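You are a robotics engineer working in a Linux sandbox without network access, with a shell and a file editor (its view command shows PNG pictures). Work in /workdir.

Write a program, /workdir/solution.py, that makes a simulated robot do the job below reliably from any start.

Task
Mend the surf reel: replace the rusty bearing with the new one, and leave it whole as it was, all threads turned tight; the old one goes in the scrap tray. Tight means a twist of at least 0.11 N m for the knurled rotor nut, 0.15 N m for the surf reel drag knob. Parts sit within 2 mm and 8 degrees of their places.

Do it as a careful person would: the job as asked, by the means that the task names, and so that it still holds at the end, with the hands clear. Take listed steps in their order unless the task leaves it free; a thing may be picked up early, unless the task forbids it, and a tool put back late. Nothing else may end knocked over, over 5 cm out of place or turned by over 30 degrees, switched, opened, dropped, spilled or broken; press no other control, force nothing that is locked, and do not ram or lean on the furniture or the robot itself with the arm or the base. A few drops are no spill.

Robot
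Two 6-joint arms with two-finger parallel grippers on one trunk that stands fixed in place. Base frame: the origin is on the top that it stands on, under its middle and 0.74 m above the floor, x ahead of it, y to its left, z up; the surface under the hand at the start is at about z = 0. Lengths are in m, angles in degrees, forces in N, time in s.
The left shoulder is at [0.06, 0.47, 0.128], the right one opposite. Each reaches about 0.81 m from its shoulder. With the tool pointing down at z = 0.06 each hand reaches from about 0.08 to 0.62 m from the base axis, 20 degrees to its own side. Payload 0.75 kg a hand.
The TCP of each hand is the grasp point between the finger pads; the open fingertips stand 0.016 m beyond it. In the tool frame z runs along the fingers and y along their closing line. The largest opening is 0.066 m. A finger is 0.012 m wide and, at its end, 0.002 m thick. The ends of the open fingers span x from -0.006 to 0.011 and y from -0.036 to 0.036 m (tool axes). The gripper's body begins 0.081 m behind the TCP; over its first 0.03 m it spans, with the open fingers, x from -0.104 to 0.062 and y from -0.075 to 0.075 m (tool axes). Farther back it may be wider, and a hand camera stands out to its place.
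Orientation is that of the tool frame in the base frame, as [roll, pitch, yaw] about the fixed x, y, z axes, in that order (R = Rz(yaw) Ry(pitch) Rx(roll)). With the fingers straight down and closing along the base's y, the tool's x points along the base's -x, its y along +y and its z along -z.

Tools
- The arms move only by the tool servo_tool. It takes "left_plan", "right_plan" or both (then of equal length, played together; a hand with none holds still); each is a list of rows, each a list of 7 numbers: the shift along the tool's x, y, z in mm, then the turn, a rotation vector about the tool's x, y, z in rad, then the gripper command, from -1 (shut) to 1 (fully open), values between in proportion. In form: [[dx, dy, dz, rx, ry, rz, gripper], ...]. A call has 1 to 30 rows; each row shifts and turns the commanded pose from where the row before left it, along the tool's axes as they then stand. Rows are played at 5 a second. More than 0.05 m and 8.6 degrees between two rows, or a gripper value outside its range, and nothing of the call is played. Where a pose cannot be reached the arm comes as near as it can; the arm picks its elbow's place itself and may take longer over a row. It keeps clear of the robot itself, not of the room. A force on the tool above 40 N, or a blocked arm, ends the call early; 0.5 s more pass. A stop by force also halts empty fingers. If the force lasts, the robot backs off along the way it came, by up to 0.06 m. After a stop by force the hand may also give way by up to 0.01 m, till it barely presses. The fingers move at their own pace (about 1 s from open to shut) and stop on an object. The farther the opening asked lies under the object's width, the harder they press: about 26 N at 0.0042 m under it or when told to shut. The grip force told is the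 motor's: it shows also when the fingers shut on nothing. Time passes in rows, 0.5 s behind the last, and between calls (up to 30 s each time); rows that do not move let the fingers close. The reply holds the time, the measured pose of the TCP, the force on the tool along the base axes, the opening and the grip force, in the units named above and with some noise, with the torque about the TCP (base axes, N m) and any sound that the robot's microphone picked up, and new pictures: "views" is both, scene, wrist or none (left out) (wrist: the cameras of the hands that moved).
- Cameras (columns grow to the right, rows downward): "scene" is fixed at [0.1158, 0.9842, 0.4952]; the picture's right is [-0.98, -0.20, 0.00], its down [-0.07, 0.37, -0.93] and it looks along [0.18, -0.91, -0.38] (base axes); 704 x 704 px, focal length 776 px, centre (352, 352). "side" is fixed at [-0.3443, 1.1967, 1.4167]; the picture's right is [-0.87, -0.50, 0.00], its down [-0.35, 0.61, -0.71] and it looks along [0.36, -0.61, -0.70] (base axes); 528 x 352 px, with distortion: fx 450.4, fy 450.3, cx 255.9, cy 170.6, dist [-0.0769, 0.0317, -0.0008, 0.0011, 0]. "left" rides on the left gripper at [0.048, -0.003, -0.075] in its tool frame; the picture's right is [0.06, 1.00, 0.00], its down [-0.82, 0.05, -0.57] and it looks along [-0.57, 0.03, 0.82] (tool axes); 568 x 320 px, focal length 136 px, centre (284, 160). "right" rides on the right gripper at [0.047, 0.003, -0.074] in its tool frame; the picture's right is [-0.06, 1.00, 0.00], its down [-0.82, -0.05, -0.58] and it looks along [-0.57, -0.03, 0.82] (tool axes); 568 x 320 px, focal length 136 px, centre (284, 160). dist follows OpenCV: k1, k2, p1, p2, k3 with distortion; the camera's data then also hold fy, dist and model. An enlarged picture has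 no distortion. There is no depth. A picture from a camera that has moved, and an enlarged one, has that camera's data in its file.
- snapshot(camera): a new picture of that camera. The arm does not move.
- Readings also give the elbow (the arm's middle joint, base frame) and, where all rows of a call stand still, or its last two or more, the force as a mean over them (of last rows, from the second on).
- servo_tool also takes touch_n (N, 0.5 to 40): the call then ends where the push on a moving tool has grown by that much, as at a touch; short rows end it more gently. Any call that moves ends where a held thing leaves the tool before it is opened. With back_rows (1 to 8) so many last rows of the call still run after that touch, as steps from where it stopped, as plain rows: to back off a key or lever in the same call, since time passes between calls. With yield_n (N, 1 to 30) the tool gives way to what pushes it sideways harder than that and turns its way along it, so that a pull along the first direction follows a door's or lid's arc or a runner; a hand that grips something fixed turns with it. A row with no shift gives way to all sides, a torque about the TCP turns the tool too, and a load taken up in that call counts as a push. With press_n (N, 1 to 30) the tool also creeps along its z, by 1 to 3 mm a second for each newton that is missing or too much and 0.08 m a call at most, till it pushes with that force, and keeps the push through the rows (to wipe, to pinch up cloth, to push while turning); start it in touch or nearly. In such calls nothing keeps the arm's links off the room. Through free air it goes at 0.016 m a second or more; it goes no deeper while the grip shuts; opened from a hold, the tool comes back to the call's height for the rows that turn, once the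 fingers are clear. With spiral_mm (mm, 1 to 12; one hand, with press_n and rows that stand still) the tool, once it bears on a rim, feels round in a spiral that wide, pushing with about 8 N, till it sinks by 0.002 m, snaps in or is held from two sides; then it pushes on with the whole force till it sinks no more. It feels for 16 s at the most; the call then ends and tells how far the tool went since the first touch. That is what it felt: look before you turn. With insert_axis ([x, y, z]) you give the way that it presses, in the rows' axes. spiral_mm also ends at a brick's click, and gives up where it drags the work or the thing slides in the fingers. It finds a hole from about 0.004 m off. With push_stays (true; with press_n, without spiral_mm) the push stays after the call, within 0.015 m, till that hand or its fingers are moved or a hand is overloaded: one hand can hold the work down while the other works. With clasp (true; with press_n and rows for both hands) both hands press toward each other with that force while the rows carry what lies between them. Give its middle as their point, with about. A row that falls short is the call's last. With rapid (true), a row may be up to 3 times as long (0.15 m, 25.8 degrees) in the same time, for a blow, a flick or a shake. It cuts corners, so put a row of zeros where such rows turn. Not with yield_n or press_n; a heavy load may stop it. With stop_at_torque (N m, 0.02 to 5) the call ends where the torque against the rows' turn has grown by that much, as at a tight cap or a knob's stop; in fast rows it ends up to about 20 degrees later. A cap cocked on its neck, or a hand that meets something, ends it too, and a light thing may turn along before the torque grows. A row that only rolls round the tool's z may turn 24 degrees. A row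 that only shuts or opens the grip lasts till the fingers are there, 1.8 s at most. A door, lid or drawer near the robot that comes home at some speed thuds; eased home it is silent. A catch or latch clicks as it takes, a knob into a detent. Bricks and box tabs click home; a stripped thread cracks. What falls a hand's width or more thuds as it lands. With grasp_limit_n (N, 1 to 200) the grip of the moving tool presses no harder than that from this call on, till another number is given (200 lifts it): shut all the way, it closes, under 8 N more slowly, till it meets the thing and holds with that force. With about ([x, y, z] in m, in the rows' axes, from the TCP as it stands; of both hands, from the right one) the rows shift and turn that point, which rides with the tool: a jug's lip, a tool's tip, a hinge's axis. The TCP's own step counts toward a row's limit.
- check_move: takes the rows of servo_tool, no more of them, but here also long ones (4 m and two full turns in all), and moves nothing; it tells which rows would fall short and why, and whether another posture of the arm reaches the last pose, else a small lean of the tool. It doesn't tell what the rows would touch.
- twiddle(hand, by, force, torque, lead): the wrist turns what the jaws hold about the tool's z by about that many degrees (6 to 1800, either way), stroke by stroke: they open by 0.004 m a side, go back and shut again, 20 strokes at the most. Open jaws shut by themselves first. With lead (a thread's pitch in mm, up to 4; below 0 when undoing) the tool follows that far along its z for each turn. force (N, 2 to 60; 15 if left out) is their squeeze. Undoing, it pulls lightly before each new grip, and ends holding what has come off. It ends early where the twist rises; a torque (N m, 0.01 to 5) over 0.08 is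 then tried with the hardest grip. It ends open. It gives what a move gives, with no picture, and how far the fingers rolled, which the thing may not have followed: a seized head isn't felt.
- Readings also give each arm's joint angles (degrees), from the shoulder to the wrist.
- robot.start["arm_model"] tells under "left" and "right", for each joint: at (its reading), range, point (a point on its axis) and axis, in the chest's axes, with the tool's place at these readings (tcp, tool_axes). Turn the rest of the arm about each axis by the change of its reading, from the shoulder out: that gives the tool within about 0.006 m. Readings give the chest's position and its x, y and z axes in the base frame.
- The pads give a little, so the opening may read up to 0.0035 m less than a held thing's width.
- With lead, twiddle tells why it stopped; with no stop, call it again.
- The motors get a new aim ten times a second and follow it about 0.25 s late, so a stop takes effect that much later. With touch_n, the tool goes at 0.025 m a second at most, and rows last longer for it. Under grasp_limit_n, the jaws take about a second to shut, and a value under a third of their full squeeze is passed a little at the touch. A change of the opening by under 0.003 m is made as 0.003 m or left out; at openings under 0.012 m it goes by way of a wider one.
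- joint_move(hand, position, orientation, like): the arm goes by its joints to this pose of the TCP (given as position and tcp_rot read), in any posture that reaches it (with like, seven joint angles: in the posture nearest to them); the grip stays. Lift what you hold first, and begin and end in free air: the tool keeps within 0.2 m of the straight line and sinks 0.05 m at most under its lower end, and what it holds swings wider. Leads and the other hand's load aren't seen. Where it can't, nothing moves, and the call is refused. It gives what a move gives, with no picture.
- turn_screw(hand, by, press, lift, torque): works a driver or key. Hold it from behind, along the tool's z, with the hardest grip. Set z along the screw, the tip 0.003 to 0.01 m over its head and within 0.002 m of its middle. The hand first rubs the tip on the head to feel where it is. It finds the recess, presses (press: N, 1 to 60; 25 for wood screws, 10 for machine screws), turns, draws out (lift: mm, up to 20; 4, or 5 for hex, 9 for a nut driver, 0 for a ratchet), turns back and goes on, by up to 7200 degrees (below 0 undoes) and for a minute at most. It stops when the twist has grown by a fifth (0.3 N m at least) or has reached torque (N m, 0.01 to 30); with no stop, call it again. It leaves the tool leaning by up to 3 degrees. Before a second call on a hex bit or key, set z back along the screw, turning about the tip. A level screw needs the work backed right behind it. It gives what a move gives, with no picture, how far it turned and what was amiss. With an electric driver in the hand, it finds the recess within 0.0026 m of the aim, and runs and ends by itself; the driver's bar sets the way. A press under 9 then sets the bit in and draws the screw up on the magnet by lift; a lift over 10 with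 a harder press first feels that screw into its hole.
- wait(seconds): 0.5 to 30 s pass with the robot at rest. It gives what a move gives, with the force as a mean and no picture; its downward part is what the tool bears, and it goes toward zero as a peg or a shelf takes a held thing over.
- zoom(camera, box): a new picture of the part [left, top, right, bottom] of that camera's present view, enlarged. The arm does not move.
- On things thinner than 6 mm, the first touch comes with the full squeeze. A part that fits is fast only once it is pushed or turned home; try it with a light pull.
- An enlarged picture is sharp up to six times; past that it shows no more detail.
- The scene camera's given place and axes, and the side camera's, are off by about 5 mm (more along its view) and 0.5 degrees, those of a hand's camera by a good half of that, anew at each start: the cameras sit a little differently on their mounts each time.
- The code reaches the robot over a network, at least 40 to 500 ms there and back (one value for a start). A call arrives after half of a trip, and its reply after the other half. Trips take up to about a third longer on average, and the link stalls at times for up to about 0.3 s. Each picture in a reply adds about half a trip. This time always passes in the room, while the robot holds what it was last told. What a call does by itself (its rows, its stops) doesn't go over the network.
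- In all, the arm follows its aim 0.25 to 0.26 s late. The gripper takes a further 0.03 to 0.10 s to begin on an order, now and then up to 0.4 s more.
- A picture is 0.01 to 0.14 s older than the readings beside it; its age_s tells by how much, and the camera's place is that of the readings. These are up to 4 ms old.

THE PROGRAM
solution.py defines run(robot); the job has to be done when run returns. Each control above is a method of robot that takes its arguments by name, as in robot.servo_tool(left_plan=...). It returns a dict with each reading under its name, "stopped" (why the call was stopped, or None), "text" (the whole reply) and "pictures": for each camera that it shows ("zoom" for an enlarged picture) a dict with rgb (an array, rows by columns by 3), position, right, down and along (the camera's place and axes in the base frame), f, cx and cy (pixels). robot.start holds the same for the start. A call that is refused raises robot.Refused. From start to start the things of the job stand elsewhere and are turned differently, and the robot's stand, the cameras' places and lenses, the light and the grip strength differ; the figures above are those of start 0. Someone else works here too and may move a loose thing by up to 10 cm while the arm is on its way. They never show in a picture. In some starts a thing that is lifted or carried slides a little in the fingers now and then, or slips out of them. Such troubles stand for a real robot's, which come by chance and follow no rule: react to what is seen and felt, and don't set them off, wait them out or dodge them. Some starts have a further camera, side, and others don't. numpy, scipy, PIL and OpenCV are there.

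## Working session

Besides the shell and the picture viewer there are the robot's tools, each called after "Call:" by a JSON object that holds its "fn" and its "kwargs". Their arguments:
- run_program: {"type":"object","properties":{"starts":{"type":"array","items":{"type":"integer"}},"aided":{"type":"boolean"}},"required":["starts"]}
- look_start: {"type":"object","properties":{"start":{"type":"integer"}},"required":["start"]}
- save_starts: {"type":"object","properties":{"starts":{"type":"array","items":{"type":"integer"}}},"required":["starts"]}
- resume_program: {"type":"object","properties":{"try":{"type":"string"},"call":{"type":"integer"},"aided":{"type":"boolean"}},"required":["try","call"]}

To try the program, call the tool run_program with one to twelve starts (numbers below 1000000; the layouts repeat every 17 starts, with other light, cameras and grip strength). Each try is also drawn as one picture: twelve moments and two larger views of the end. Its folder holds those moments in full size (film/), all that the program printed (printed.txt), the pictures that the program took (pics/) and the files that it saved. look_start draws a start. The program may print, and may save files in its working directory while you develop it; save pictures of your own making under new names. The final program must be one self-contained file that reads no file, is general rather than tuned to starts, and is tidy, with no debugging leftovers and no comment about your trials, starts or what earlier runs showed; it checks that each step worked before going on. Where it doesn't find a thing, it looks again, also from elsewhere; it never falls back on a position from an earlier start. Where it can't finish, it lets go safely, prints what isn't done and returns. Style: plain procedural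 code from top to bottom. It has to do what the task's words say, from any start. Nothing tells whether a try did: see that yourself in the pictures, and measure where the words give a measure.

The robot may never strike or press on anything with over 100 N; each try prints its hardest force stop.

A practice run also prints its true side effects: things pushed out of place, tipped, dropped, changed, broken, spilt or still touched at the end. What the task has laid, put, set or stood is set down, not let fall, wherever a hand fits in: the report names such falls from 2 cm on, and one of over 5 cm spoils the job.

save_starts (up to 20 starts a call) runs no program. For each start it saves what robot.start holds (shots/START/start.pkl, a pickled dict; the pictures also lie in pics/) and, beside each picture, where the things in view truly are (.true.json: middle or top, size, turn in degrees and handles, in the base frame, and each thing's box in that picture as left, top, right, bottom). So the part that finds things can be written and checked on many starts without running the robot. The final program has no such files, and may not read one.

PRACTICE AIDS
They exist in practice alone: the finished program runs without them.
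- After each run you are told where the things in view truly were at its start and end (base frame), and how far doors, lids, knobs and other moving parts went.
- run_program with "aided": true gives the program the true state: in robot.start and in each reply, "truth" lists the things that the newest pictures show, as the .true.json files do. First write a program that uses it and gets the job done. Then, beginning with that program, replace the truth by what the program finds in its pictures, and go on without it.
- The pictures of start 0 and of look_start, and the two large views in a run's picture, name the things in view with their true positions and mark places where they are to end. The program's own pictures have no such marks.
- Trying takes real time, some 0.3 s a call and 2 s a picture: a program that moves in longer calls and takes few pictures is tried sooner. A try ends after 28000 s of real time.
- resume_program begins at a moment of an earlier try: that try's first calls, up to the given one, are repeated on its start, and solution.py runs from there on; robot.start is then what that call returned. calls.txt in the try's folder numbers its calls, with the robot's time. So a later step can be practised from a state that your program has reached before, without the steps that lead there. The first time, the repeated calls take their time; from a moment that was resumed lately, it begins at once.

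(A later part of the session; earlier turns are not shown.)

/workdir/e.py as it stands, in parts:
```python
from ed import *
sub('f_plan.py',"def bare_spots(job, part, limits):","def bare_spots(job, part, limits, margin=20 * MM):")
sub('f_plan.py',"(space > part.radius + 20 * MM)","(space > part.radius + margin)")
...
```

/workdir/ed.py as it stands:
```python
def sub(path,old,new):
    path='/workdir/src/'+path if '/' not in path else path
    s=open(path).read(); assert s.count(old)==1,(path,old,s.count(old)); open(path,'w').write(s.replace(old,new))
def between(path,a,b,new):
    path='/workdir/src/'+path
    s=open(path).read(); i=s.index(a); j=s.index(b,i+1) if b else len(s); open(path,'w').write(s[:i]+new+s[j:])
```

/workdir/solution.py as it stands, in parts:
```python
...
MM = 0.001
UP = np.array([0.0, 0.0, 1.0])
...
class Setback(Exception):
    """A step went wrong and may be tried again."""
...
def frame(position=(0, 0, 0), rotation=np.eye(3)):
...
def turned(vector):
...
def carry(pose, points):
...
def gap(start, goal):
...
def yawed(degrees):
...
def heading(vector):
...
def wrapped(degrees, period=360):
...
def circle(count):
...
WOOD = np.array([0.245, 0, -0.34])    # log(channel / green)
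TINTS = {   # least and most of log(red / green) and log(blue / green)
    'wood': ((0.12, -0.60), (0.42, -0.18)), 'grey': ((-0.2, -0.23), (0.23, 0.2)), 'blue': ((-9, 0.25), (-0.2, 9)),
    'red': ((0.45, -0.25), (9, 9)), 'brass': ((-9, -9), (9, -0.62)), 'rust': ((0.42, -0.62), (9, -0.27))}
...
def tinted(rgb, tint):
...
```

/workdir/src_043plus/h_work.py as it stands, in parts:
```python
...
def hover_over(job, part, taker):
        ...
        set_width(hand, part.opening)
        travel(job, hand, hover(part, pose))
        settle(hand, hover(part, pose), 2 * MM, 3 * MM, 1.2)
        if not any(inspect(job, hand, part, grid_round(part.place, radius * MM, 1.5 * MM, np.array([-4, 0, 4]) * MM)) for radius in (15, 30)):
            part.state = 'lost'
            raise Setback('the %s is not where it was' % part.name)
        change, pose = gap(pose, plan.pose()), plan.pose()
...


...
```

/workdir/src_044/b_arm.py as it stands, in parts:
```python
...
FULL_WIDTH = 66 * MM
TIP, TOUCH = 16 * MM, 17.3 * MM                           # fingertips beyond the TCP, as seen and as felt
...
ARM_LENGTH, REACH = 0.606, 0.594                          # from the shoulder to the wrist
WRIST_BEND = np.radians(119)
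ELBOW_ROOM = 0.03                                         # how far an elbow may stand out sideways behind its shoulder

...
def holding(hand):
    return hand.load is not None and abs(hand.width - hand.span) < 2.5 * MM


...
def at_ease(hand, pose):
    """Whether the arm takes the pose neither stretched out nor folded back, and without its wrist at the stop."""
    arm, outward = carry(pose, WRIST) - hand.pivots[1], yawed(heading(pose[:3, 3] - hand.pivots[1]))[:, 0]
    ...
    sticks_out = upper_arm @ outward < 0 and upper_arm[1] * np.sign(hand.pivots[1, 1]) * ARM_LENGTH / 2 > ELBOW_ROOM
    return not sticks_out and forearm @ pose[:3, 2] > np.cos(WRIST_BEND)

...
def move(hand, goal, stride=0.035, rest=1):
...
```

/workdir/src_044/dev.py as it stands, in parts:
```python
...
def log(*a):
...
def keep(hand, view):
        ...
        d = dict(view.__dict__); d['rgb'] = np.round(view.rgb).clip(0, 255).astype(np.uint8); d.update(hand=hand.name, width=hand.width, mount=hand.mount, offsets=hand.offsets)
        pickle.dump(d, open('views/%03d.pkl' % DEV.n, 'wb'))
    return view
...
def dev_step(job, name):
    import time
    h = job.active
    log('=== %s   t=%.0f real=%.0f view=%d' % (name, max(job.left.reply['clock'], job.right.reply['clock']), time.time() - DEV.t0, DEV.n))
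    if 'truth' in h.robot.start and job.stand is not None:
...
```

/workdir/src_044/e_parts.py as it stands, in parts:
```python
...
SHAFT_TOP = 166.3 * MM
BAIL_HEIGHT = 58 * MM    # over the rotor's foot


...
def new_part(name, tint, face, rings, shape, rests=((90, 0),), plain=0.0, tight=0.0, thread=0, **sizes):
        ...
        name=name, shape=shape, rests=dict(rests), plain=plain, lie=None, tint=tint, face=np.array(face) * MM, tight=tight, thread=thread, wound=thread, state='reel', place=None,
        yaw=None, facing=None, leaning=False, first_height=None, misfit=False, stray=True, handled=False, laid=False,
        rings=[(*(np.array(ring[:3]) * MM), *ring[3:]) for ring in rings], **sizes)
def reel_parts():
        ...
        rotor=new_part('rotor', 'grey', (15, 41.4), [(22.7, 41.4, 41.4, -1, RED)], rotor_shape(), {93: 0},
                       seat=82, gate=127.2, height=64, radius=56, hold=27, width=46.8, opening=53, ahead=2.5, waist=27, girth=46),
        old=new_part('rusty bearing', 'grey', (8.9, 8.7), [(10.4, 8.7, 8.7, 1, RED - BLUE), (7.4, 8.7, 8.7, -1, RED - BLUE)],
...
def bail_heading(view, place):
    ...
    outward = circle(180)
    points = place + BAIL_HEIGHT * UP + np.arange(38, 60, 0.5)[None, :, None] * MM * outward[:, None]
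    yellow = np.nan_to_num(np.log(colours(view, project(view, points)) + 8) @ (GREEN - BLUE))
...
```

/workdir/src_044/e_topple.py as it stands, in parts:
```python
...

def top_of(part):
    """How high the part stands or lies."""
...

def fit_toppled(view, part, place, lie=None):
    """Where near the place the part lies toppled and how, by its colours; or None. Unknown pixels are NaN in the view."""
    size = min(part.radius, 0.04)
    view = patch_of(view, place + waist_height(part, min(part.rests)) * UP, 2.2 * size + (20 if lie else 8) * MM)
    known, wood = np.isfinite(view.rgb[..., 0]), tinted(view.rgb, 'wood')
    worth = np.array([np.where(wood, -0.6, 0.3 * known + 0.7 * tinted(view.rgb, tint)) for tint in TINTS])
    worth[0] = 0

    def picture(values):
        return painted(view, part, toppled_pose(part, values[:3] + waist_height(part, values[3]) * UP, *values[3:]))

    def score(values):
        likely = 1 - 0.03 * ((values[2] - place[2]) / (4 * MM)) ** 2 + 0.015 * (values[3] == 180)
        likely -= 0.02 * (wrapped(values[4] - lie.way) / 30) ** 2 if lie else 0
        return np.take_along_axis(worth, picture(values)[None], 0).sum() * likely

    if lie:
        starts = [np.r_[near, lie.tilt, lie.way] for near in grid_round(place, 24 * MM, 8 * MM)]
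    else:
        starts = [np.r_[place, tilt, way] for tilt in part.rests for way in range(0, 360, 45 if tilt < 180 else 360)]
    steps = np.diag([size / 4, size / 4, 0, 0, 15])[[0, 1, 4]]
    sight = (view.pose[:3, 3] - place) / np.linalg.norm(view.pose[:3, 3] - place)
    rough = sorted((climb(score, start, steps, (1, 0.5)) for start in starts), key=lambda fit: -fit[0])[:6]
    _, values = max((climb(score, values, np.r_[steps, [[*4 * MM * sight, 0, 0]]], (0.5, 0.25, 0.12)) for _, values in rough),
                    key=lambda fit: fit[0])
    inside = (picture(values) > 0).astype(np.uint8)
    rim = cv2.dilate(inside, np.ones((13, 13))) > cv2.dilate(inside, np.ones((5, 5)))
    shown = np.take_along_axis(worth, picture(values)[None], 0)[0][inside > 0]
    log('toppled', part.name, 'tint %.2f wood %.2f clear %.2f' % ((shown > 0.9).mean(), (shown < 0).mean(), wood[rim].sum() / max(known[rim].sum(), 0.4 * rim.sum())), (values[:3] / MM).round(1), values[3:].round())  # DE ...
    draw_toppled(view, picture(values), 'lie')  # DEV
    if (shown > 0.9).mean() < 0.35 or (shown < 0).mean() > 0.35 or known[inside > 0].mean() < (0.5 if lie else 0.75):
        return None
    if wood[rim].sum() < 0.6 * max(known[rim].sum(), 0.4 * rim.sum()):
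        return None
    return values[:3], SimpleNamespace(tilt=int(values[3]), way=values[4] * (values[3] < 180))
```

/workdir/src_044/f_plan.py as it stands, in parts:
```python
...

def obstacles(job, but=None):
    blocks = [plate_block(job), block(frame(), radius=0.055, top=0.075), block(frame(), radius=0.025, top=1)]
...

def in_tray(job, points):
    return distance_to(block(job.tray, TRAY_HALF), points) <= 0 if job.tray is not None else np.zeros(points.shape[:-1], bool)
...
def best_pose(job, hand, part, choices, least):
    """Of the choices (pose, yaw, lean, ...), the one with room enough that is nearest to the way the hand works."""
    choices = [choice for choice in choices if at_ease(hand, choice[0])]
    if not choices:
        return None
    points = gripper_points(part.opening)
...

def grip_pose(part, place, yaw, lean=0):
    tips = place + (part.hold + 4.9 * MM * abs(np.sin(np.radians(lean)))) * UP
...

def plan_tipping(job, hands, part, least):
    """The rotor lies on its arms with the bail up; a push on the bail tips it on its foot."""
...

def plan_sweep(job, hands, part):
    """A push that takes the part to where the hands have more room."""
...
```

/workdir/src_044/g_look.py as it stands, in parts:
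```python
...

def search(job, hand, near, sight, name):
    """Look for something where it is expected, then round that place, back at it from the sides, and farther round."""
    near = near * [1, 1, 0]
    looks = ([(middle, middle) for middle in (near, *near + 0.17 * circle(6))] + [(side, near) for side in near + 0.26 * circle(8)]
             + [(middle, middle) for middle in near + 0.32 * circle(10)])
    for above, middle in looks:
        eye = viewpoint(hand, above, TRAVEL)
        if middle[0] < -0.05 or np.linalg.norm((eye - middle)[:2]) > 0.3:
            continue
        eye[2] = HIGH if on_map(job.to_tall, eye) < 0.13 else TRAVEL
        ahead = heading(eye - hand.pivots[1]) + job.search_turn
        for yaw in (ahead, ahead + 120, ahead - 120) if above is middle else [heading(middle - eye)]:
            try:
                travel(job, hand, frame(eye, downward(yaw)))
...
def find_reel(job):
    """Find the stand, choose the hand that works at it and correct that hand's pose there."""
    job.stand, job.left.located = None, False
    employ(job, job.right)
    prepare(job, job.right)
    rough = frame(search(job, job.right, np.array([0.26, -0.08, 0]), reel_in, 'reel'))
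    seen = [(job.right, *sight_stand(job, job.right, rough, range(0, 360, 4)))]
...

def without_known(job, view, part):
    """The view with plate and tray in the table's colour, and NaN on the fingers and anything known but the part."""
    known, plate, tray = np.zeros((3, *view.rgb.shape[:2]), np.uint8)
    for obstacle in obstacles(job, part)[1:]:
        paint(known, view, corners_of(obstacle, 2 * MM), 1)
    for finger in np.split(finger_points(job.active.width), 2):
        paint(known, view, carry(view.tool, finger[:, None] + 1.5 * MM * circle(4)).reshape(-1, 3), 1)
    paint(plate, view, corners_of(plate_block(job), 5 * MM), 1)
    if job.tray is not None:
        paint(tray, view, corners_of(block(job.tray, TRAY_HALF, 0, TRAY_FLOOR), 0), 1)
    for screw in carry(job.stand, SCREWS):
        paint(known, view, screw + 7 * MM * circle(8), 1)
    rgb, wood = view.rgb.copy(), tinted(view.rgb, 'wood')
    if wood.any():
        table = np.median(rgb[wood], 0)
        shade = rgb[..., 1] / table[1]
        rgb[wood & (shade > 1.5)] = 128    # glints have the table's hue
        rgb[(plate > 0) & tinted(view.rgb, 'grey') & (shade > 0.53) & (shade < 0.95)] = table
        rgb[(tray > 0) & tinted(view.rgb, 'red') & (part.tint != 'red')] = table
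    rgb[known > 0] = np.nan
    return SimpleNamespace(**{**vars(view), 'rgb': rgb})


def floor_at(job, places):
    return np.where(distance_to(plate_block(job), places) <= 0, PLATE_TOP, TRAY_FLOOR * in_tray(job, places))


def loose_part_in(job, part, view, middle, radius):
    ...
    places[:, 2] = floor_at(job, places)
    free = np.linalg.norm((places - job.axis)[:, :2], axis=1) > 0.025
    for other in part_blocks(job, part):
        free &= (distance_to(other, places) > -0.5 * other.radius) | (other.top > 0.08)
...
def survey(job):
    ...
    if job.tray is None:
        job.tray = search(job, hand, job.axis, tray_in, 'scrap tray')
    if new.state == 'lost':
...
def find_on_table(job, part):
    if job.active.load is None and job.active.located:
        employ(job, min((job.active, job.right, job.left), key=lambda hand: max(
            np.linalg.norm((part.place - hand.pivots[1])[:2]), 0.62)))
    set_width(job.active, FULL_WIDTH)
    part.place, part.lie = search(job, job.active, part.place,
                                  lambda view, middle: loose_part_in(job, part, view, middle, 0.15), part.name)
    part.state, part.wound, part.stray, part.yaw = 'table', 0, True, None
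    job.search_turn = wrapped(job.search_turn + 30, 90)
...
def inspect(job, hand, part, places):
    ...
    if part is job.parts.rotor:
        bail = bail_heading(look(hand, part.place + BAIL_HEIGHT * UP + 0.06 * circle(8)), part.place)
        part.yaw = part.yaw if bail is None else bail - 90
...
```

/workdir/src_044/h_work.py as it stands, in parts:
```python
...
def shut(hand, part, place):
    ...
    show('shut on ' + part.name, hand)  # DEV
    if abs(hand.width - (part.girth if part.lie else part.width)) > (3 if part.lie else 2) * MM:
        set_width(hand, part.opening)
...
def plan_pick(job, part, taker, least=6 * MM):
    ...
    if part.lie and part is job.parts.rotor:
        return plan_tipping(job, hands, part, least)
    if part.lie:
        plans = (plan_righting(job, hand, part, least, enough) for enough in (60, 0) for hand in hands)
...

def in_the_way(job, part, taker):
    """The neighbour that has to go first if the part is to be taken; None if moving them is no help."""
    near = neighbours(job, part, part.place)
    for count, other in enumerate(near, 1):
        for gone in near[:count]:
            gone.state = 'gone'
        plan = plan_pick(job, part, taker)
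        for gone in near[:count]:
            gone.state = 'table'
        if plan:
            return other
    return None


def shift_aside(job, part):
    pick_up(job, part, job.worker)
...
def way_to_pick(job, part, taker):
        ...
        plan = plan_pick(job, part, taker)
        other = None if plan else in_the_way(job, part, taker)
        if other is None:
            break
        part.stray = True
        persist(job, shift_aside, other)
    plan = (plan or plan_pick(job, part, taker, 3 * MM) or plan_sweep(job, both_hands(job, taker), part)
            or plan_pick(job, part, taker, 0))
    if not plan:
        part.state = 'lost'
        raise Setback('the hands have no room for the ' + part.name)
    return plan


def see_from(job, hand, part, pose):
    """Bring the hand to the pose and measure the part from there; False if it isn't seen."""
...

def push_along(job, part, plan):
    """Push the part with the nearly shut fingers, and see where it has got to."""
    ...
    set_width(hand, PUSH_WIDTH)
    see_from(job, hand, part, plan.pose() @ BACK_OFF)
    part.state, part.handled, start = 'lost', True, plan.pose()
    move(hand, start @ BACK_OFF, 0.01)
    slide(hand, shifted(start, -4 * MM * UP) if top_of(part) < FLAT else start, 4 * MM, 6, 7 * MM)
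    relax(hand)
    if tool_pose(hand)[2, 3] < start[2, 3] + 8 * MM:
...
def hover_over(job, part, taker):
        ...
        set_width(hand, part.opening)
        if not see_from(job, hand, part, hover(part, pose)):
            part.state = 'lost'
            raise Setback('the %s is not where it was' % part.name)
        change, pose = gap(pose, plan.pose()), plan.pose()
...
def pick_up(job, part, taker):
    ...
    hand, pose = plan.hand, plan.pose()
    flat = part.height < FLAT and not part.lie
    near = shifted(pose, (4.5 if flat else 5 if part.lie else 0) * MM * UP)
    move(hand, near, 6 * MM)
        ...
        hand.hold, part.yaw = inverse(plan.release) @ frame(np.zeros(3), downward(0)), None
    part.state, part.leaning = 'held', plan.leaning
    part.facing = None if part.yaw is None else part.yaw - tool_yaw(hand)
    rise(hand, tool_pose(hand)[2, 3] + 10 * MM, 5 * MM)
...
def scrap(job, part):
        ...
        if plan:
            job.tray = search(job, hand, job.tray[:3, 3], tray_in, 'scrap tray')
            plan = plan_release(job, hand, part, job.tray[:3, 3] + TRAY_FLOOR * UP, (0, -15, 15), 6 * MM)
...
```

View /workdir/m.png

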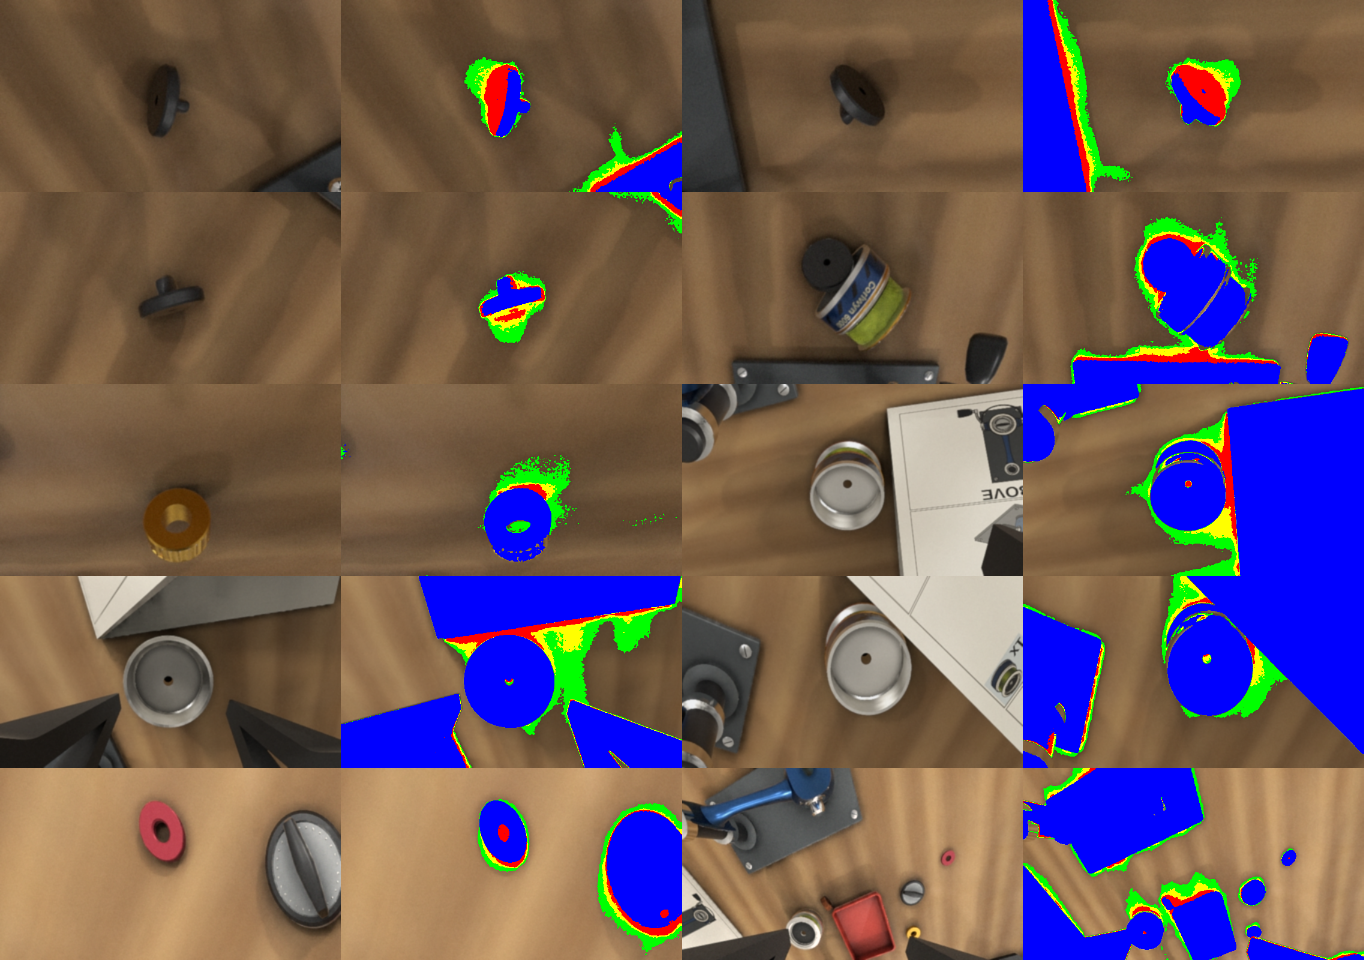

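```bash
cd /workdir && sed -n 1,12p src/d_stand.py && cat > p1.py <<'E'
from ed import *
# ---- dev: job state with each view
sub('dev.py',"        pickle.dump(d, open('views/%03d.pkl' % DEV.n, 'wb'))",
"""        job = getattr(DEV, 'job', None)
        if job is not None:
            d['job'] = dict(stand=job.stand, tray=job.tray, axis=job.axis, sides=job.sides, to_tall=job.to_tall.astype(np.float16), bare=job.bare, worker=job.worker.name,
                            parts={k: {a: getattr(p, a) for a in ('place', 'state', 'lie', 'handled', 'yaw', 'stray')} for k, p in vars(job.parts).items()})
        pickle.dump(d, open('views/%03d.pkl' % DEV.n, 'wb'))""")
sub('dev.py',"    h = job.active\n    log('=== ","    h = job.active; DEV.job = job\n    log('=== ")
# ---- arm
sub('b_arm.py',"WRIST_BEND = np.radians(119)\n","WRIST_BEND = np.radians([20, 119])\n")
sub('b_arm.py',"    return not sticks_out and forearm @ pose[:3, 2] > np.cos(WRIST_BEND)","    return not sticks_out and np.cos(WRIST_BEND[0]) > forearm @ pose[:3, 2] > np.cos(WRIST_BEND[1])")
sub('b_arm.py',"and without its wrist at the stop.","with its wrist neither straight nor at the stop.")
sub('b_arm.py',"abs(hand.width - hand.span) < 2.5 * MM","abs(hand.width - hand.span) < min(2.5 * MM, 0.6 * hand.span)")
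# ---- toppled
sub('e_topple.py',"def top_of(part):",'''def lying_pose(part, place, tilt, way):
    """The same with the part resting on the place under its waist."""
    return toppled_pose(part, place + waist_height(part, tilt) * UP, tilt, way)


def top_of(part):''')
between('e_topple.py',"def fit_toppled(",None,'''def fit_toppled(view, part, place, lie=None):
    """Where near the place the part lies toppled and how, by its colours; or None. Unknown pixels are NaN in the view."""
    size = min(part.radius, 0.04)
    view = patch_of(view, place + waist_height(part, min(part.rests)) * UP, 2.2 * size + (20 if lie else 8) * MM)
    known, wood = np.isfinite(view.rgb[..., 0]), tinted(view.rgb, 'wood')
    worth = np.array([np.where(wood, -0.6, 0.3 * known + 0.7 * tinted(view.rgb, tint)) for tint in TINTS])
    worth[0] = 0

    def picture(values):
        return painted(view, part, lying_pose(part, values[:3], *values[3:]))

    def rim_of(canvas):
        return (cv2.dilate(canvas, np.ones((13, 13))) > 0) & (cv2.dilate(canvas, np.ones((5, 5))) == 0)

    def score(values):
        doubt = 0.03 * ((values[2] - place[2]) / (4 * MM)) ** 2 - 0.015 * (values[3] == 180)
        if lie:
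            doubt += 0.02 * (wrapped(values[4] - lie.way) / 30) ** 2 + 0.02 * (np.linalg.norm(values[:3] - place) / (15 * MM)) ** 2
        canvas = picture(values)
        return (np.take_along_axis(worth, canvas[None], 0).sum() - 0.7 * (known & ~wood)[rim_of(canvas)].sum()) * np.exp(-doubt)

    if lie:
        starts = [np.r_[near, lie.tilt, lie.way] for near in grid_round(place, 24 * MM, 8 * MM)]
    else:
        starts = [np.r_[place, tilt, way] for tilt in part.rests for way in range(0, 360, 45 if tilt < 180 else 360)]
    steps = np.diag([size / 4, size / 4, 0, 0, 15])[[0, 1, 4]]
    sight = (view.pose[:3, 3] - place) / np.linalg.norm(view.pose[:3, 3] - place)
    rough = sorted((climb(score, start, steps, (1, 0.5)) for start in starts), key=lambda fit: -fit[0])[:6]
    _, values = max((climb(score, values, np.r_[steps, [[*4 * MM * sight, 0, 0]]], (0.5, 0.25, 0.12)) for _, values in rough),
                    key=lambda fit: fit[0])
    canvas = picture(values)
    inside, rim = canvas > 0, rim_of(canvas)
    if not inside.any() or inside[1:-1, 1:-1].sum() < inside.sum():
        return None
    shown = np.take_along_axis(worth, canvas[None], 0)[0][inside]
    clear = wood[rim].sum() / max(known[rim].sum(), 0.4 * rim.sum())
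    log('toppled', part.name, getattr(view, 'n', DEV.n), 'tint %.2f wood %.2f known %.2f clear %.2f' % ((shown > 0.9).mean(), (shown < 0).mean(), known[inside].mean(), clear), (values[:3] / MM).round(1), values[3:].round())  # DEV
    draw_toppled(view, canvas, 'lie')  # DEV
    if (shown > 0.9).mean() < 0.4 or (shown < 0).mean() > 0.3 or known[inside].mean() < (0.5 if lie else 0.7) or clear < 0.6:
        return None
    return values[:3], SimpleNamespace(tilt=int(values[3]), way=values[4] * (values[3] < 180))


''')
# ---- planning
between('f_plan.py',"def obstacles(","def in_tray(",'''def fixtures(job):
    """The robot's trunk and shoulders, the reel's stand and body, and the walls."""
    blocks = [block(frame(), radius=0.055, top=0.075), block(frame(), radius=0.025, top=1)]
    blocks += [block(frame(hand.pivots[1] * [1, 1, 0]), radius=0.105, top=0.06) for hand in (job.left, job.right)]
    for x0, y0, x1, y1, *sizes in STAND_BARS:
        bar = frame([(x0 + x1) / 2, (y0 + y1) / 2, 0], yawed(heading([x1 - x0, y1 - y0])))
        blocks.append(block(job.stand @ bar, (np.hypot(x1 - x0, y1 - y0) / 2, 0), *sizes))
    return blocks + [block(frame([0.35, side + 0.1 * np.sign(side), 0]), (0.5, 0.1), top=1) for side in job.sides]


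def tray_walls(job):
    return [block(job.tray @ frame(side * np.r_[np.eye(2)[k] * TRAY_HALF, 0]), np.eye(2)[1 - k] * TRAY_HALF, 2 * MM, 24 * MM)
            for k in (0, 1) for side in (-1, 1) if job.tray is not None]


def obstacles(job, but=None):
    return [plate_block(job)] + fixtures(job) + tray_walls(job) + part_blocks(job, but)


''')
sub('f_plan.py',"    choices = [choice for choice in choices if at_ease(hand, choice[0])]\n",
"    choices = [choice for choice in choices if at_ease(hand, choice[0])\n               and all(np.linalg.norm(gap(pose, choice[0]) * [1, 1, 1, 0.1, 0.1, 0.1]) > 0.04 for pose in part.tried)]\n")
sub('f_plan.py','the one with room enough that is nearest to the way the hand works."""','one not yet tried that has room enough and is near the way the hand works."""')
between('f_plan.py',"def plan_tipping(","def plan_sweep(","")
sub('f_plan.py',"def grip_pose(part",'''def plan_bail_grip(job, hand, part, least, angle):
    """A grip on the bail of the toppled rotor, with the tool that many degrees off the rotor's axis."""
    grips = [(frame(BAIL_TOP, turned([0, -np.radians(angle), 0]) @ leaning(yaw, lean)) @ frame([-PAD_MIDDLE, 0, 10 * MM - TIP]), lean)
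             for yaw in (90, -90) for lean in (0, 15, -15, 30, -30)]

    def pose(grip):
        return lying_pose(part, part.place, part.lie.tilt, part.lie.way) @ grip

    plan = best_pose(job, hand, part, [(pose(grip), heading(pose(grip)[:3, 1]) - 90, lean, grip) for grip, lean in grips], least)
    tilt_left = max(angle - 55, 0) if angle <= 90 else part.lie.tilt
    return plan and SimpleNamespace(hand=hand, pose=lambda: pose(plan[3]), leaning=True, push=None,
                                    release=lying_pose(part, np.zeros(3), tilt_left, 0) @ plan[3])


def grip_pose(part''')
sub('e_parts.py',"BAIL_HEIGHT = 58 * MM    # over the rotor's foot\n","BAIL_TOP = np.array([-53, 0, 58]) * MM    # the middle of the bail's arch, from the rotor's foot\n")
sub('e_parts.py',"place + BAIL_HEIGHT * UP + np.arange","place + BAIL_TOP * UP + np.arange")
sub('g_look.py',"part.place + BAIL_HEIGHT * UP","part.place + BAIL_TOP * UP")
sub('e_parts.py',"waist=27, girth=46","waist=27, girth=2.6")
sub('e_parts.py',"handled=False, laid=False,","handled=False, laid=False, tried=[],")
# ---- looking
between('g_look.py',"def without_known(","def floor_at(",'''def without_known(job, view, part):
    """The view with plate and tray in the table's colour, and NaN on the fingers and anything known but the part."""
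    def covered(hulls):
        canvas = np.zeros(view.rgb.shape[:2], np.uint8)
        for points in hulls:
            paint(canvas, view, points, 1)
        return canvas > 0

    plate, fingers = plate_block(job), np.split(finger_points(job.active.width), 2)
    known = covered([corners_of(obstacle, 2 * MM) for obstacle in fixtures(job) + part_blocks(job, part)]
                    + [carry(view.tool, finger[:, None] + 1.5 * MM * circle(4)).reshape(-1, 3) for finger in fingers]
                    + [screw + 7 * MM * circle(8) for screw in carry(job.stand, SCREWS)])
    on_plate, walls = covered([corners_of(plate, 5 * MM)]), covered(corners_of(wall, 4 * MM) for wall in tray_walls(job))
    edges = walls | on_plate & ~covered([corners_of(block(plate.pose, plate.half - 4 * MM, 0, PLATE_TOP, PLATE_TOP), 0)])
    on_tray = walls | covered([] if job.tray is None else [corners_of(block(job.tray, TRAY_HALF, 0, TRAY_FLOOR), 0)])
    rgb, wood, red = view.rgb.copy(), tinted(view.rgb, 'wood'), tinted(view.rgb, 'red')
    table = np.median(rgb[wood], 0) if wood.any() else np.exp(WOOD) * 100
    shade = rgb[..., 1] / table[1]
    rgb[wood & ((shade > 1.5) | (shade < 0.5) & (part is job.parts.knob))] = 128    # glints and the dark knob mirror the table
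    rgb[on_plate & tinted(view.rgb, 'grey') & (shade > 0.53) & (shade < 0.95)] = table
    rgb[on_tray & red] = np.nan if part.tint == 'red' else table
    rgb[known | edges & tinted(rgb, 'grey')] = np.nan
    return SimpleNamespace(**{**vars(view), 'rgb': rgb})


''')
between('g_look.py',"    near = near * [1, 1, 0]\n    looks","        eye[2] = HIGH",'''    near = near * [1, 1, 0]
    table = np.array([[x, y, 0] for x in (0.05, 0.25, 0.45, 0.65) for y in (-0.4, -0.2, 0, 0.2, 0.4)])
    looks = ([(middle, middle) for middle in (near, *near + 0.17 * circle(6))] + [(side, near) for side in near + 0.26 * circle(8)]
             + [(middle, middle) for middle in sorted(table, key=lambda middle: np.linalg.norm(middle - near))])
    for above, middle in looks:
        hand = nearer_hand(job, above) if job.active.load is None and job.active.located else job.active
        eye = viewpoint(hand, above, TRAVEL)
        if middle[0] < -0.05 or abs(middle[1]) > 0.5 and above is not near or np.linalg.norm((eye - middle)[:2]) > 0.3:
            continue
        employ(job, hand)
''')
sub('g_look.py','def search(job, hand, near, sight, name):\n    """Look for something where it is expected, then round that place, back at it from the sides, and farther round."""',
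'''def nearer_hand(job, place):
    """The moving hand, unless the place is far from it and nearer to the other."""
    return min((job.active, job.right, job.left), key=lambda hand: max(np.linalg.norm((place - hand.pivots[1])[:2]), 0.62))


def search(job, near, sight, name):
    """Look for something where it is expected, then round that place, back at it from the sides, and all over the table."""''')
sub('g_look.py',"search(job, job.right, np.array","search(job, np.array")
sub('g_look.py',"search(job, hand, job.axis, tray_in","search(job, job.axis, tray_in")
between('g_look.py',"    if job.active.load is None and job.active.located:\n        employ(job, min(","    part.state, part.wound, part.stray",'''    set_width(job.active, FULL_WIDTH)
    part.place, part.lie = search(job, part.place, lambda view, middle: loose_part_in(job, part, view, middle, 0.15), part.name)
''')
s=open('src/h_work.py').read().replace("search(job, hand, job.tray","search(job, job.tray"); open('src/h_work.py','w').write(s)
# ---- handling
sub('h_work.py',"    if abs(hand.width - (part.girth if part.lie else part.width)) > (3 if part.lie else 2) * MM:","    if abs(hand.width - (part.girth if part.lie else part.width)) > (3 if part.lie and part.girth > 5 * MM else 2) * MM:")
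sub('h_work.py','''        return plan_tipping(job, hands, part, least)
    if part.lie:''','''        plans = (plan_bail_grip(job, hand, part, least, angle) for angle in (48, 60, 36, 75, 90, 105, 120) for hand in hands)
    elif part.lie:''')
sub('h_work.py','''        other = None if plan else in_the_way(job, part, taker)
        if other is None:
            break
        part.stray = True
        persist(job, shift_aside, other)
    plan = (plan or plan_pick(job, part, taker, 3 * MM) or plan_sweep(job, both_hands(job, taker), part)
            or plan_pick(job, part, taker, 0))
    if not plan:
        part.state = 'lost'
        raise Setback('the hands have no room for the ' + part.name)
    return plan
''','''        near = [] if plan else in_the_way(job, part, taker)
        if not near:
            plan = (plan or plan_pick(job, part, taker, 3 * MM) or plan_sweep(job, both_hands(job, taker), part)
                    or plan_pick(job, part, taker, 0))
            if plan:
                return plan
            near = [] if part.tried else neighbours(job, part, part.place)
        if not near:
            break
        part.stray = True
        persist(job, shift_aside, near[0])
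    part.state, part.tried = 'lost', []
    raise Setback('the hands have no room for the ' + part.name)
''')
between('h_work.py',"def in_the_way(","def shift_aside(",'''def in_the_way(job, part, taker):
    """The neighbours that have to go if the part is to be taken, the telling one first; none if moving them is no help."""
    near = neighbours(job, part, part.place)
    for count in range(1, len(near) + 1):
        for gone in near[:count]:
            gone.state = 'gone'
        plan = plan_pick(job, part, taker)
        for gone in near[:count]:
            gone.state = 'table'
        if plan:
            return near[count - 1::-1]
    return []


''')
between('h_work.py',"def see_from(","def push_along(","")
sub('h_work.py','''    see_from(job, hand, part, plan.pose() @ BACK_OFF)
    part.state, part.handled, start = 'lost', True, plan.pose()
    move(hand, start @ BACK_OFF, 0.01)
''','''    part.state, part.handled, start = 'lost', True, plan.pose()
    travel(job, hand, start @ BACK_OFF)
    settle(hand, start @ BACK_OFF, 2 * MM, 3 * MM, 1.2)
''')
sub('h_work.py','''        if not see_from(job, hand, part, hover(part, pose)):
            part.state = 'lost'
''','''        travel(job, hand, hover(part, pose))
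        settle(hand, hover(part, pose), 2 * MM, 3 * MM, 1.2)
        if not any(inspect(job, hand, part, grid_round(part.place, radius * MM, 1.5 * MM, np.array([-4, 0, 4]) * MM)) for radius in (15, 30)):
            part.state, part.tried = 'lost', part.tried + [pose]
''')
sub('h_work.py',"    flat = part.height < FLAT and not part.lie\n","    part.state, part.tried = 'lost', part.tried + [pose]    # till it is in the hand\n    flat = part.height < FLAT and not part.lie\n")
sub('h_work.py',"    part.state, part.leaning = 'held', plan.leaning\n","    part.state, part.leaning, part.tried = 'held', plan.leaning, []\n")
E
python3 p1.py && ./mk.sh empty.py && grep -n "BAIL_HEIGHT\|see_from\|plan_tipping" solution.py; sed -n '/^def search/,/^def prepare/p' src/g_look.py
```

```text
# ---------------------------------------------------------------- the stand

PLATE = np.array([[-43.7, -45.1], [146.7, -45.1], [146.7, 45.1], [-43.7, 45.1]]) * MM    # the shaft stands at the origin
PLATE_TOP = 7.1 * MM
SCREWS = np.array([[x, y, 9] for x in (-34.7, 137.7) for y in (-36.1, 36.1)]) * MM
OFFSET_SPREAD, TCP_SPREAD = np.radians([2.0, 1.0, 1.0, 3.0, 3.0, 4.0]), 5 * MM


def plate_outline(eye):
    edges = [ring_edge(screw, 4.35 * MM, 12, -1, BLUE) for screw in SCREWS]
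    for start, end in zip(PLATE, np.roll(PLATE, -1, 0)):
        along = np.r_[end - start, 0] / np.linalg.norm(end - start)
def search(job, near, sight, name):
    """Look for something where it is expected, then round that place, back at it from the sides, and all over the table."""
    near = near * [1, 1, 0]
    table = np.array([[x, y, 0] for x in (0.05, 0.25, 0.45, 0.65) for y in (-0.4, -0.2, 0, 0.2, 0.4)])
    looks = ([(middle, middle) for middle in (near, *near + 0.17 * circle(6))] + [(side, near) for side in near + 0.26 * circle(8)]
             + [(middle, middle) for middle in sorted(table, key=lambda middle: np.linalg.norm(middle - near))])
    for above, middle in looks:
        hand = nearer_hand(job, above) if job.active.load is None and job.active.located else job.active
        eye = viewpoint(hand, above, TRAVEL)
        if middle[0] < -0.05 or abs(middle[1]) > 0.5 and above is not near or np.linalg.norm((eye - middle)[:2]) > 0.3:
            continue
        employ(job, hand)
        eye[2] = HIGH if on_map(job.to_tall, eye) < 0.13 else TRAVEL
        ahead = heading(eye - hand.pivots[1]) + job.search_turn
        for yaw in (ahead, ahead + 120, ahead - 120) if above is middle else [heading(middle - eye)]:
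            try:
                travel(job, hand, frame(eye, downward(yaw)))
            except Setback:
                if hand.load and not holding(hand):
                    raise
                continue
            found = sight(look(hand, middle + 0.14 * circle(8) if job.stand is not None else None), middle)
            if found is not None:
                return found
    raise GiveUp('the %s is not to be found' % name)


def prepare(job, hand):
```

```bash
cd /workdir && cat > p2.py <<'E'
from ed import *
sub('g_look.py'," or abs(middle[1]) > 0.5 and above is not near or"," or")
sub('g_look.py',"    free = np.linalg.norm((places - job.axis)[:, :2], axis=1) > 0.025\n","    free = (np.linalg.norm((places - job.axis)[:, :2], axis=1) > 0.025) & (np.abs(places[:, 1]) < SIDE - 0.03)\n")
sub('g_look.py',"    job.stand, job.left.located = None, False\n","    job.stand, job.left.located, job.right.located = None, False, False\n")
E
python3 p2.py; for f in runs/04[234]_start*/log.txt; do grep "^toppled\|^FOUND\|^DROP" $f | awk -v r=$(basename $(dirname $f)) '/^DROP/{d=$0} /^FOUND/ && /namespace/{ if (p!=last) print r, p, "|", substr(d,index(d,"(")); last=p} {p=$0}' ; done | sed 's/toppled //; s/  */ /g; s/_start/_/' | cut -c1-140 | awk '{k=$1 $2 $3; if (c[k]++<3) print}' | head -70
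```

```text
042_1 drag knob tint 0.81 wood 0.00 clear 0.62 [ 350.3 -218.2 8.4] [109. 82.] | ([-0.139, -0.438, -0.73], 147)
042_1 spool tint 0.84 wood 0.12 clear 0.96 [ 385. -274.8 -0. ] [180. -22.] | ([0.385, -0.277, 0.024], 180)
042_1 spool tint 0.54 wood 0.12 clear 1.00 [ 404.9 -397.5 -1. ] [92. 92.] | ([0.385, -0.277, 0.024], 180)
042_12 drag knob tint 0.97 wood 0.03 clear 1.00 [ 305.8 -251. 0. ] [147. 111.] | ([0.307, -0.25, 0.01], 147)
042_12 drag knob tint 0.96 wood 0.04 clear 1.00 [ 343.1 -303.4 -1. ] [147. 81.] | ([0.307, -0.25, 0.01], 147)
042_12 spool tint 0.91 wood 0.09 clear 1.00 [ 247.1 -194.1 0.5] [180. -8.] | ([0.248, -0.196, 0.024], 180)
042_12 spool tint 0.59 wood 0.13 clear 1.00 [ 320.9 -328.8 -1. ] [ 92. 103.] | ([0.248, -0.196, 0.024], 180)
042_12 rotor tint 0.44 wood 0.18 clear 0.98 [ 414.3 -405.1 -3.6] [ 93. 306.] | ([0.418, -0.409, 0.038], 93)
042_16 drag knob tint 0.53 wood 0.02 clear 0.69 [333.2 -56.3 0.9] [109. 154.] | ([0.28, -0.38, 0.01], 147)
042_16 drag knob tint 0.42 wood 0.00 clear 0.93 [254.9 10.7 0.9] [109. 266.] | ([0.28, -0.38, 0.01], 147)
042_16 drag knob tint 0.37 wood 0.03 clear 0.96 [155.2 0.9 5.2] [147. -22.] | ([0.28, -0.38, 0.01], 147)
042_16 spool tint 0.56 wood 0.22 clear 1.00 [ 75. -318.1 0. ] [180. -9.] | ([0.085, -0.329, 0.024], 180)
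042_16 spool tint 0.55 wood 0.13 clear 1.00 [ 300.1 -250.6 -2. ] [92. 99.] | ([0.085, -0.329, 0.024], 180)
042_16 spool tint 0.54 wood 0.13 clear 1.00 [ 299.6 -251.5 -2. ] [ 92. 101.] | ([0.085, -0.329, 0.024], 180)
042_3 drag knob tint 0.95 wood 0.05 clear 1.00 [ 291.5 -330.7 -0.5] [147. 84.] | ([0.28, -0.318, 0.01], 147)
042_3 spool tint 0.37 wood 0.01 clear 0.62 [ 346.5 -113.7 8. ] [92. 86.] | ([-0.304, -0.654, -0.657], 144)
042_3 rotor nut tint 0.65 wood 0.13 clear 1.00 [121.6 -51.6 -1.9] [90. 22.] | DROP rotor nut None
042_3 rotor tint 0.53 wood 0.24 clear 0.90 [ 413.4 -342.9 0. ] [93. -4.] | DROP rotor None
042_6 drag knob tint 0.69 wood 0.00 clear 0.61 [ 338.7 -119. 8.4] [109. 90.] | ([0.594, -0.651, 0.01], 147)
042_6 spool tint 0.99 wood 0.01 clear 1.00 [ 327.2 -211.3 0. ] [180. 2.] | ([0.331, -0.211, 0.024], 180)
042_6 spool tint 0.51 wood 0.13 clear 1.00 [ 402.9 -296.4 -1.9] [92. 88.] | ([0.331, -0.211, 0.024], 180)
042_6 spool tint 0.50 wood 0.13 clear 1.00 [ 402. -296.6 -1.5] [92. 92.] | ([0.331, -0.211, 0.024], 180)
042_6 rotor tint 0.57 wood 0.18 clear 1.00 [ 327.2 -258.4 -1.5] [ 93. 159.] | ([0.324, -0.258, 0.038], 93)
042_6 rotor tint 0.51 wood 0.08 clear 0.73 [ 700.1 -164.7 -1.2] [ 93. 292.] | ([0.324, -0.258, 0.038], 93)
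042_7 spool tint 0.80 wood 0.10 clear 0.99 [232.7 123. 0. ] [180. 8.] | ([0.24, 0.124, 0.033], 158)
042_7 spool tint 0.61 wood 0.12 clear 1.00 [141.6 237.9 -2.5] [ 92. -11.] | ([0.24, 0.124, 0.033], 158)
043_17 shim washer tint 0.93 wood 0.00 clear 0.61 [292. 175.2 1.8] [ 90. 169.] | ([-0.56, -0.53, -0.73], 90)
043_18 spool tint 0.52 wood 0.03 clear 0.78 [588.9 -51.4 0. ] [92. 77.] | ([0.26, -0.173, 0.159], 74)
043_20 rotor tint 0.54 wood 0.21 clear 0.98 [ 423. -175.2 -2.3] [ 93. -24.] | ([0.423, -0.18, 0.038], 93)
043_20 rusty bearing tint 0.79 wood 0.02 clear 0.69 [252.5 178.7 0.9] [90. 9.] | ([0.256, 0.206, 0.005], 0)
043_20 rusty bearing tint 0.73 wood 0.04 clear 0.63 [266.3 178.2 1. ] [ 90. -68.] | ([0.256, 0.206, 0.005], 0)
043_21 spool tint 0.91 wood 0.04 clear 1.00 [ 211.7 -393. 0. ] [180. 0.] | ([0.217, -0.392, 0.024], 180)
043_21 spool tint 0.87 wood 0.12 clear 0.97 [200.8 -64.5 -0.5] [180. 2.] | DROP spool [ 285. -405. 243.] None
043_21 spool tint 0.56 wood 0.15 clear 1.00 [ 285.3 -377.4 -1.5] [ 92. 120.] | DROP spool [ 285. -405. 243.] None
043_22 drag knob tint 0.96 wood 0.04 clear 1.00 [146.8 251.8 0. ] [147. 248.] | ([0.145, 0.244, 0.01], 147)
043_23 spool tint 0.85 wood 0.10 clear 1.00 [ 236.7 -333.3 -0.9] [180. 13.] | ([0.243, -0.33, 0.024], 180)
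043_23 spool tint 0.60 wood 0.12 clear 1.00 [ 354.2 -337.5 -1.5] [92. 92.] | ([0.297, 0.085, 0.009], 0)
043_24 rusty bearing tint 0.70 wood 0.18 clear 0.74 [209.6 233.8 1. ] [ 90. 101.] | ([0.29, 0.142, 0.012], 90)
043_24 rusty bearing tint 0.58 wood 0.21 clear 0.83 [122.8 47.4 0. ] [ 90. -51.] | ([0.29, 0.142, 0.012], 90)
043_24 rusty bearing tint 0.72 wood 0.19 clear 0.83 [302.5 -11.4 8.1] [ 90. 135.] | ([0.29, 0.142, 0.012], 90)
043_24 new bearing tint 0.89 wood 0.11 clear 1.00 [243.3 109.2 0. ] [90. -4.] | ([0.249, 0.107, 0.012], 90)
043_31 rotor tint 0.45 wood 0.13 clear 0.89 [ 327.3 -145.6 -0.9] [93. 26.] | ([0.326, -0.146, 0.038], 93)
043_33 rotor tint 0.51 wood 0.20 clear 1.00 [ 539.7 -327.7 -3.5] [ 93. -22.] | ([0.544, -0.337, 0.038], 93)
043_33 rotor tint 0.43 wood 0.14 clear 0.64 [ 394.3 -404.9 0.9] [ 93. 208.] | ([0.17, 0.009, 0.013], 0)
043_33 rotor tint 0.46 wood 0.12 clear 0.83 [ 460.4 -496.3 0.5] [ 93. 225.] | ([0.17, 0.009, 0.013], 0)
044_17 spool tint 0.82 wood 0.09 clear 1.00 [465. 82.5 -0.5] [180. 19.] | DROP spool [339. 123. 127.] None
044_17 spool tint 0.86 wood 0.08 clear 0.77 [465.4 87.9 0.5] [180. -17.] | DROP spool [339. 123. 127.] None
044_17 spool tint 0.85 wood 0.10 clear 0.84 [464.5 88.8 0.5] [180. -32.] | DROP spool [339. 123. 127.] None
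044_18 spool tint 0.53 wood 0.01 clear 0.67 [584.8 -52.1 0.4] [92. 75.] | ([-0.303, 0.051, -0.71], 92)
044_20 rotor tint 0.49 wood 0.30 clear 0.85 [ 665.3 -402.3 -0.9] [ 93. -15.] | ([0.657, -0.41, 0.024], 61)
044_20 rotor tint 0.47 wood 0.25 clear 0.79 [ 663. -401.6 0.9] [93. -8.] | ([0.657, -0.41, 0.024], 61)
044_20 rotor tint 0.48 wood 0.18 clear 0.82 [ 659.3 -393.8 -0.4] [ 93. -13.] | ([0.657, -0.41, 0.024], 61)
044_20 spool tint 0.60 wood 0.15 clear 1.00 [ 179.1 -185.7 -1. ] [ 92. 101.] | ([0.173, -0.173, 0.03], 92)
044_20 spool tint 0.54 wood 0.13 clear 1.00 [ 364.6 -349.1 -2. ] [92. -8.] | ([0.365, -0.341, 0.03], 92)
044_22 rotor tint 0.40 wood 0.29 clear 0.93 [ 491.1 -295.1 2.8] [ 93. 262.] | ([0.484, -0.309, 0.031], 142)
044_22 rotor tint 0.40 wood 0.31 clear 0.87 [ 499.2 -292. -3.9] [ 93. 221.] | ([0.484, -0.309, 0.031], 142)
044_22 rotor tint 0.62 wood 0.16 clear 1.00 [ 509.5 -282.1 -1.9] [ 93. 221.] | ([0.484, -0.309, 0.031], 142)
044_26 rusty bearing tint 0.45 wood 0.20 clear 0.99 [339.6 143.3 0. ] [90. 32.] | ([0.337, 0.148, 0.012], 90)
044_27 spool tint 0.49 wood 0.09 clear 1.00 [ 201.5 -245.3 0. ] [ 92. 114.] | ([0.202, -0.244, 0.029], 92)
044_27 rotor tint 0.42 wood 0.16 clear 0.79 [ 565.4 -210.5 -1.4] [93. -4.] | ([0.564, -0.213, 0.038], 93)
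044_27 spool tint 0.57 wood 0.12 clear 1.00 [ 298.8 -294.7 -1.9] [92. 71.] | ([0.217, 0.088, 0.009], 180)
044_27 rotor tint 0.58 wood 0.19 clear 1.00 [ 470.6 -206.4 -3. ] [93. 4.] | ([0.217, 0.088, 0.009], 180)
044_27 rotor tint 0.63 wood 0.16 clear 1.00 [ 376.5 -212.5 -1. ] [93. 2.] | ([0.217, 0.088, 0.009], 180)
044_28 spool tint 0.62 wood 0.05 clear 0.69 [384.4 189.3 0.4] [180. -8.] | ([0.715, -0.514, 0.03], 92)
044_28 spool tint 0.93 wood 0.01 clear 0.77 [390.2 178.4 0. ] [92. 75.] | ([0.2, -0.202, 0.005], 180)
044_30 drag knob tint 0.75 wood 0.07 clear 0.97 [ 200.1 -140.2 0.5] [180. -24.] | ([0.2, -0.146, 0.013], 12)
044_30 drag knob tint 0.77 wood 0.07 clear 0.97 [ 188.5 -133.5 4. ] [109. -52.] | ([0.2, -0.146, 0.013], 12)
044_33 drag knob tint 0.62 wood 0.30 clear 0.88 [328. 13.8 0. ] [109. 191.] | ([0.258, -0.155, 0.018], 105)
044_33 spool tint 0.60 wood 0.18 clear 0.72 [ 234.6 -142.7 0.9] [180. -8.] | ([0.258, -0.155, 0.018], 105)
044_33 rotor nut tint 0.88 wood 0.11 clear 1.00 [ 342.9 -221.1 -1.5] [90. -9.] | ([0.354, -0.22, 0.013], 53)
```

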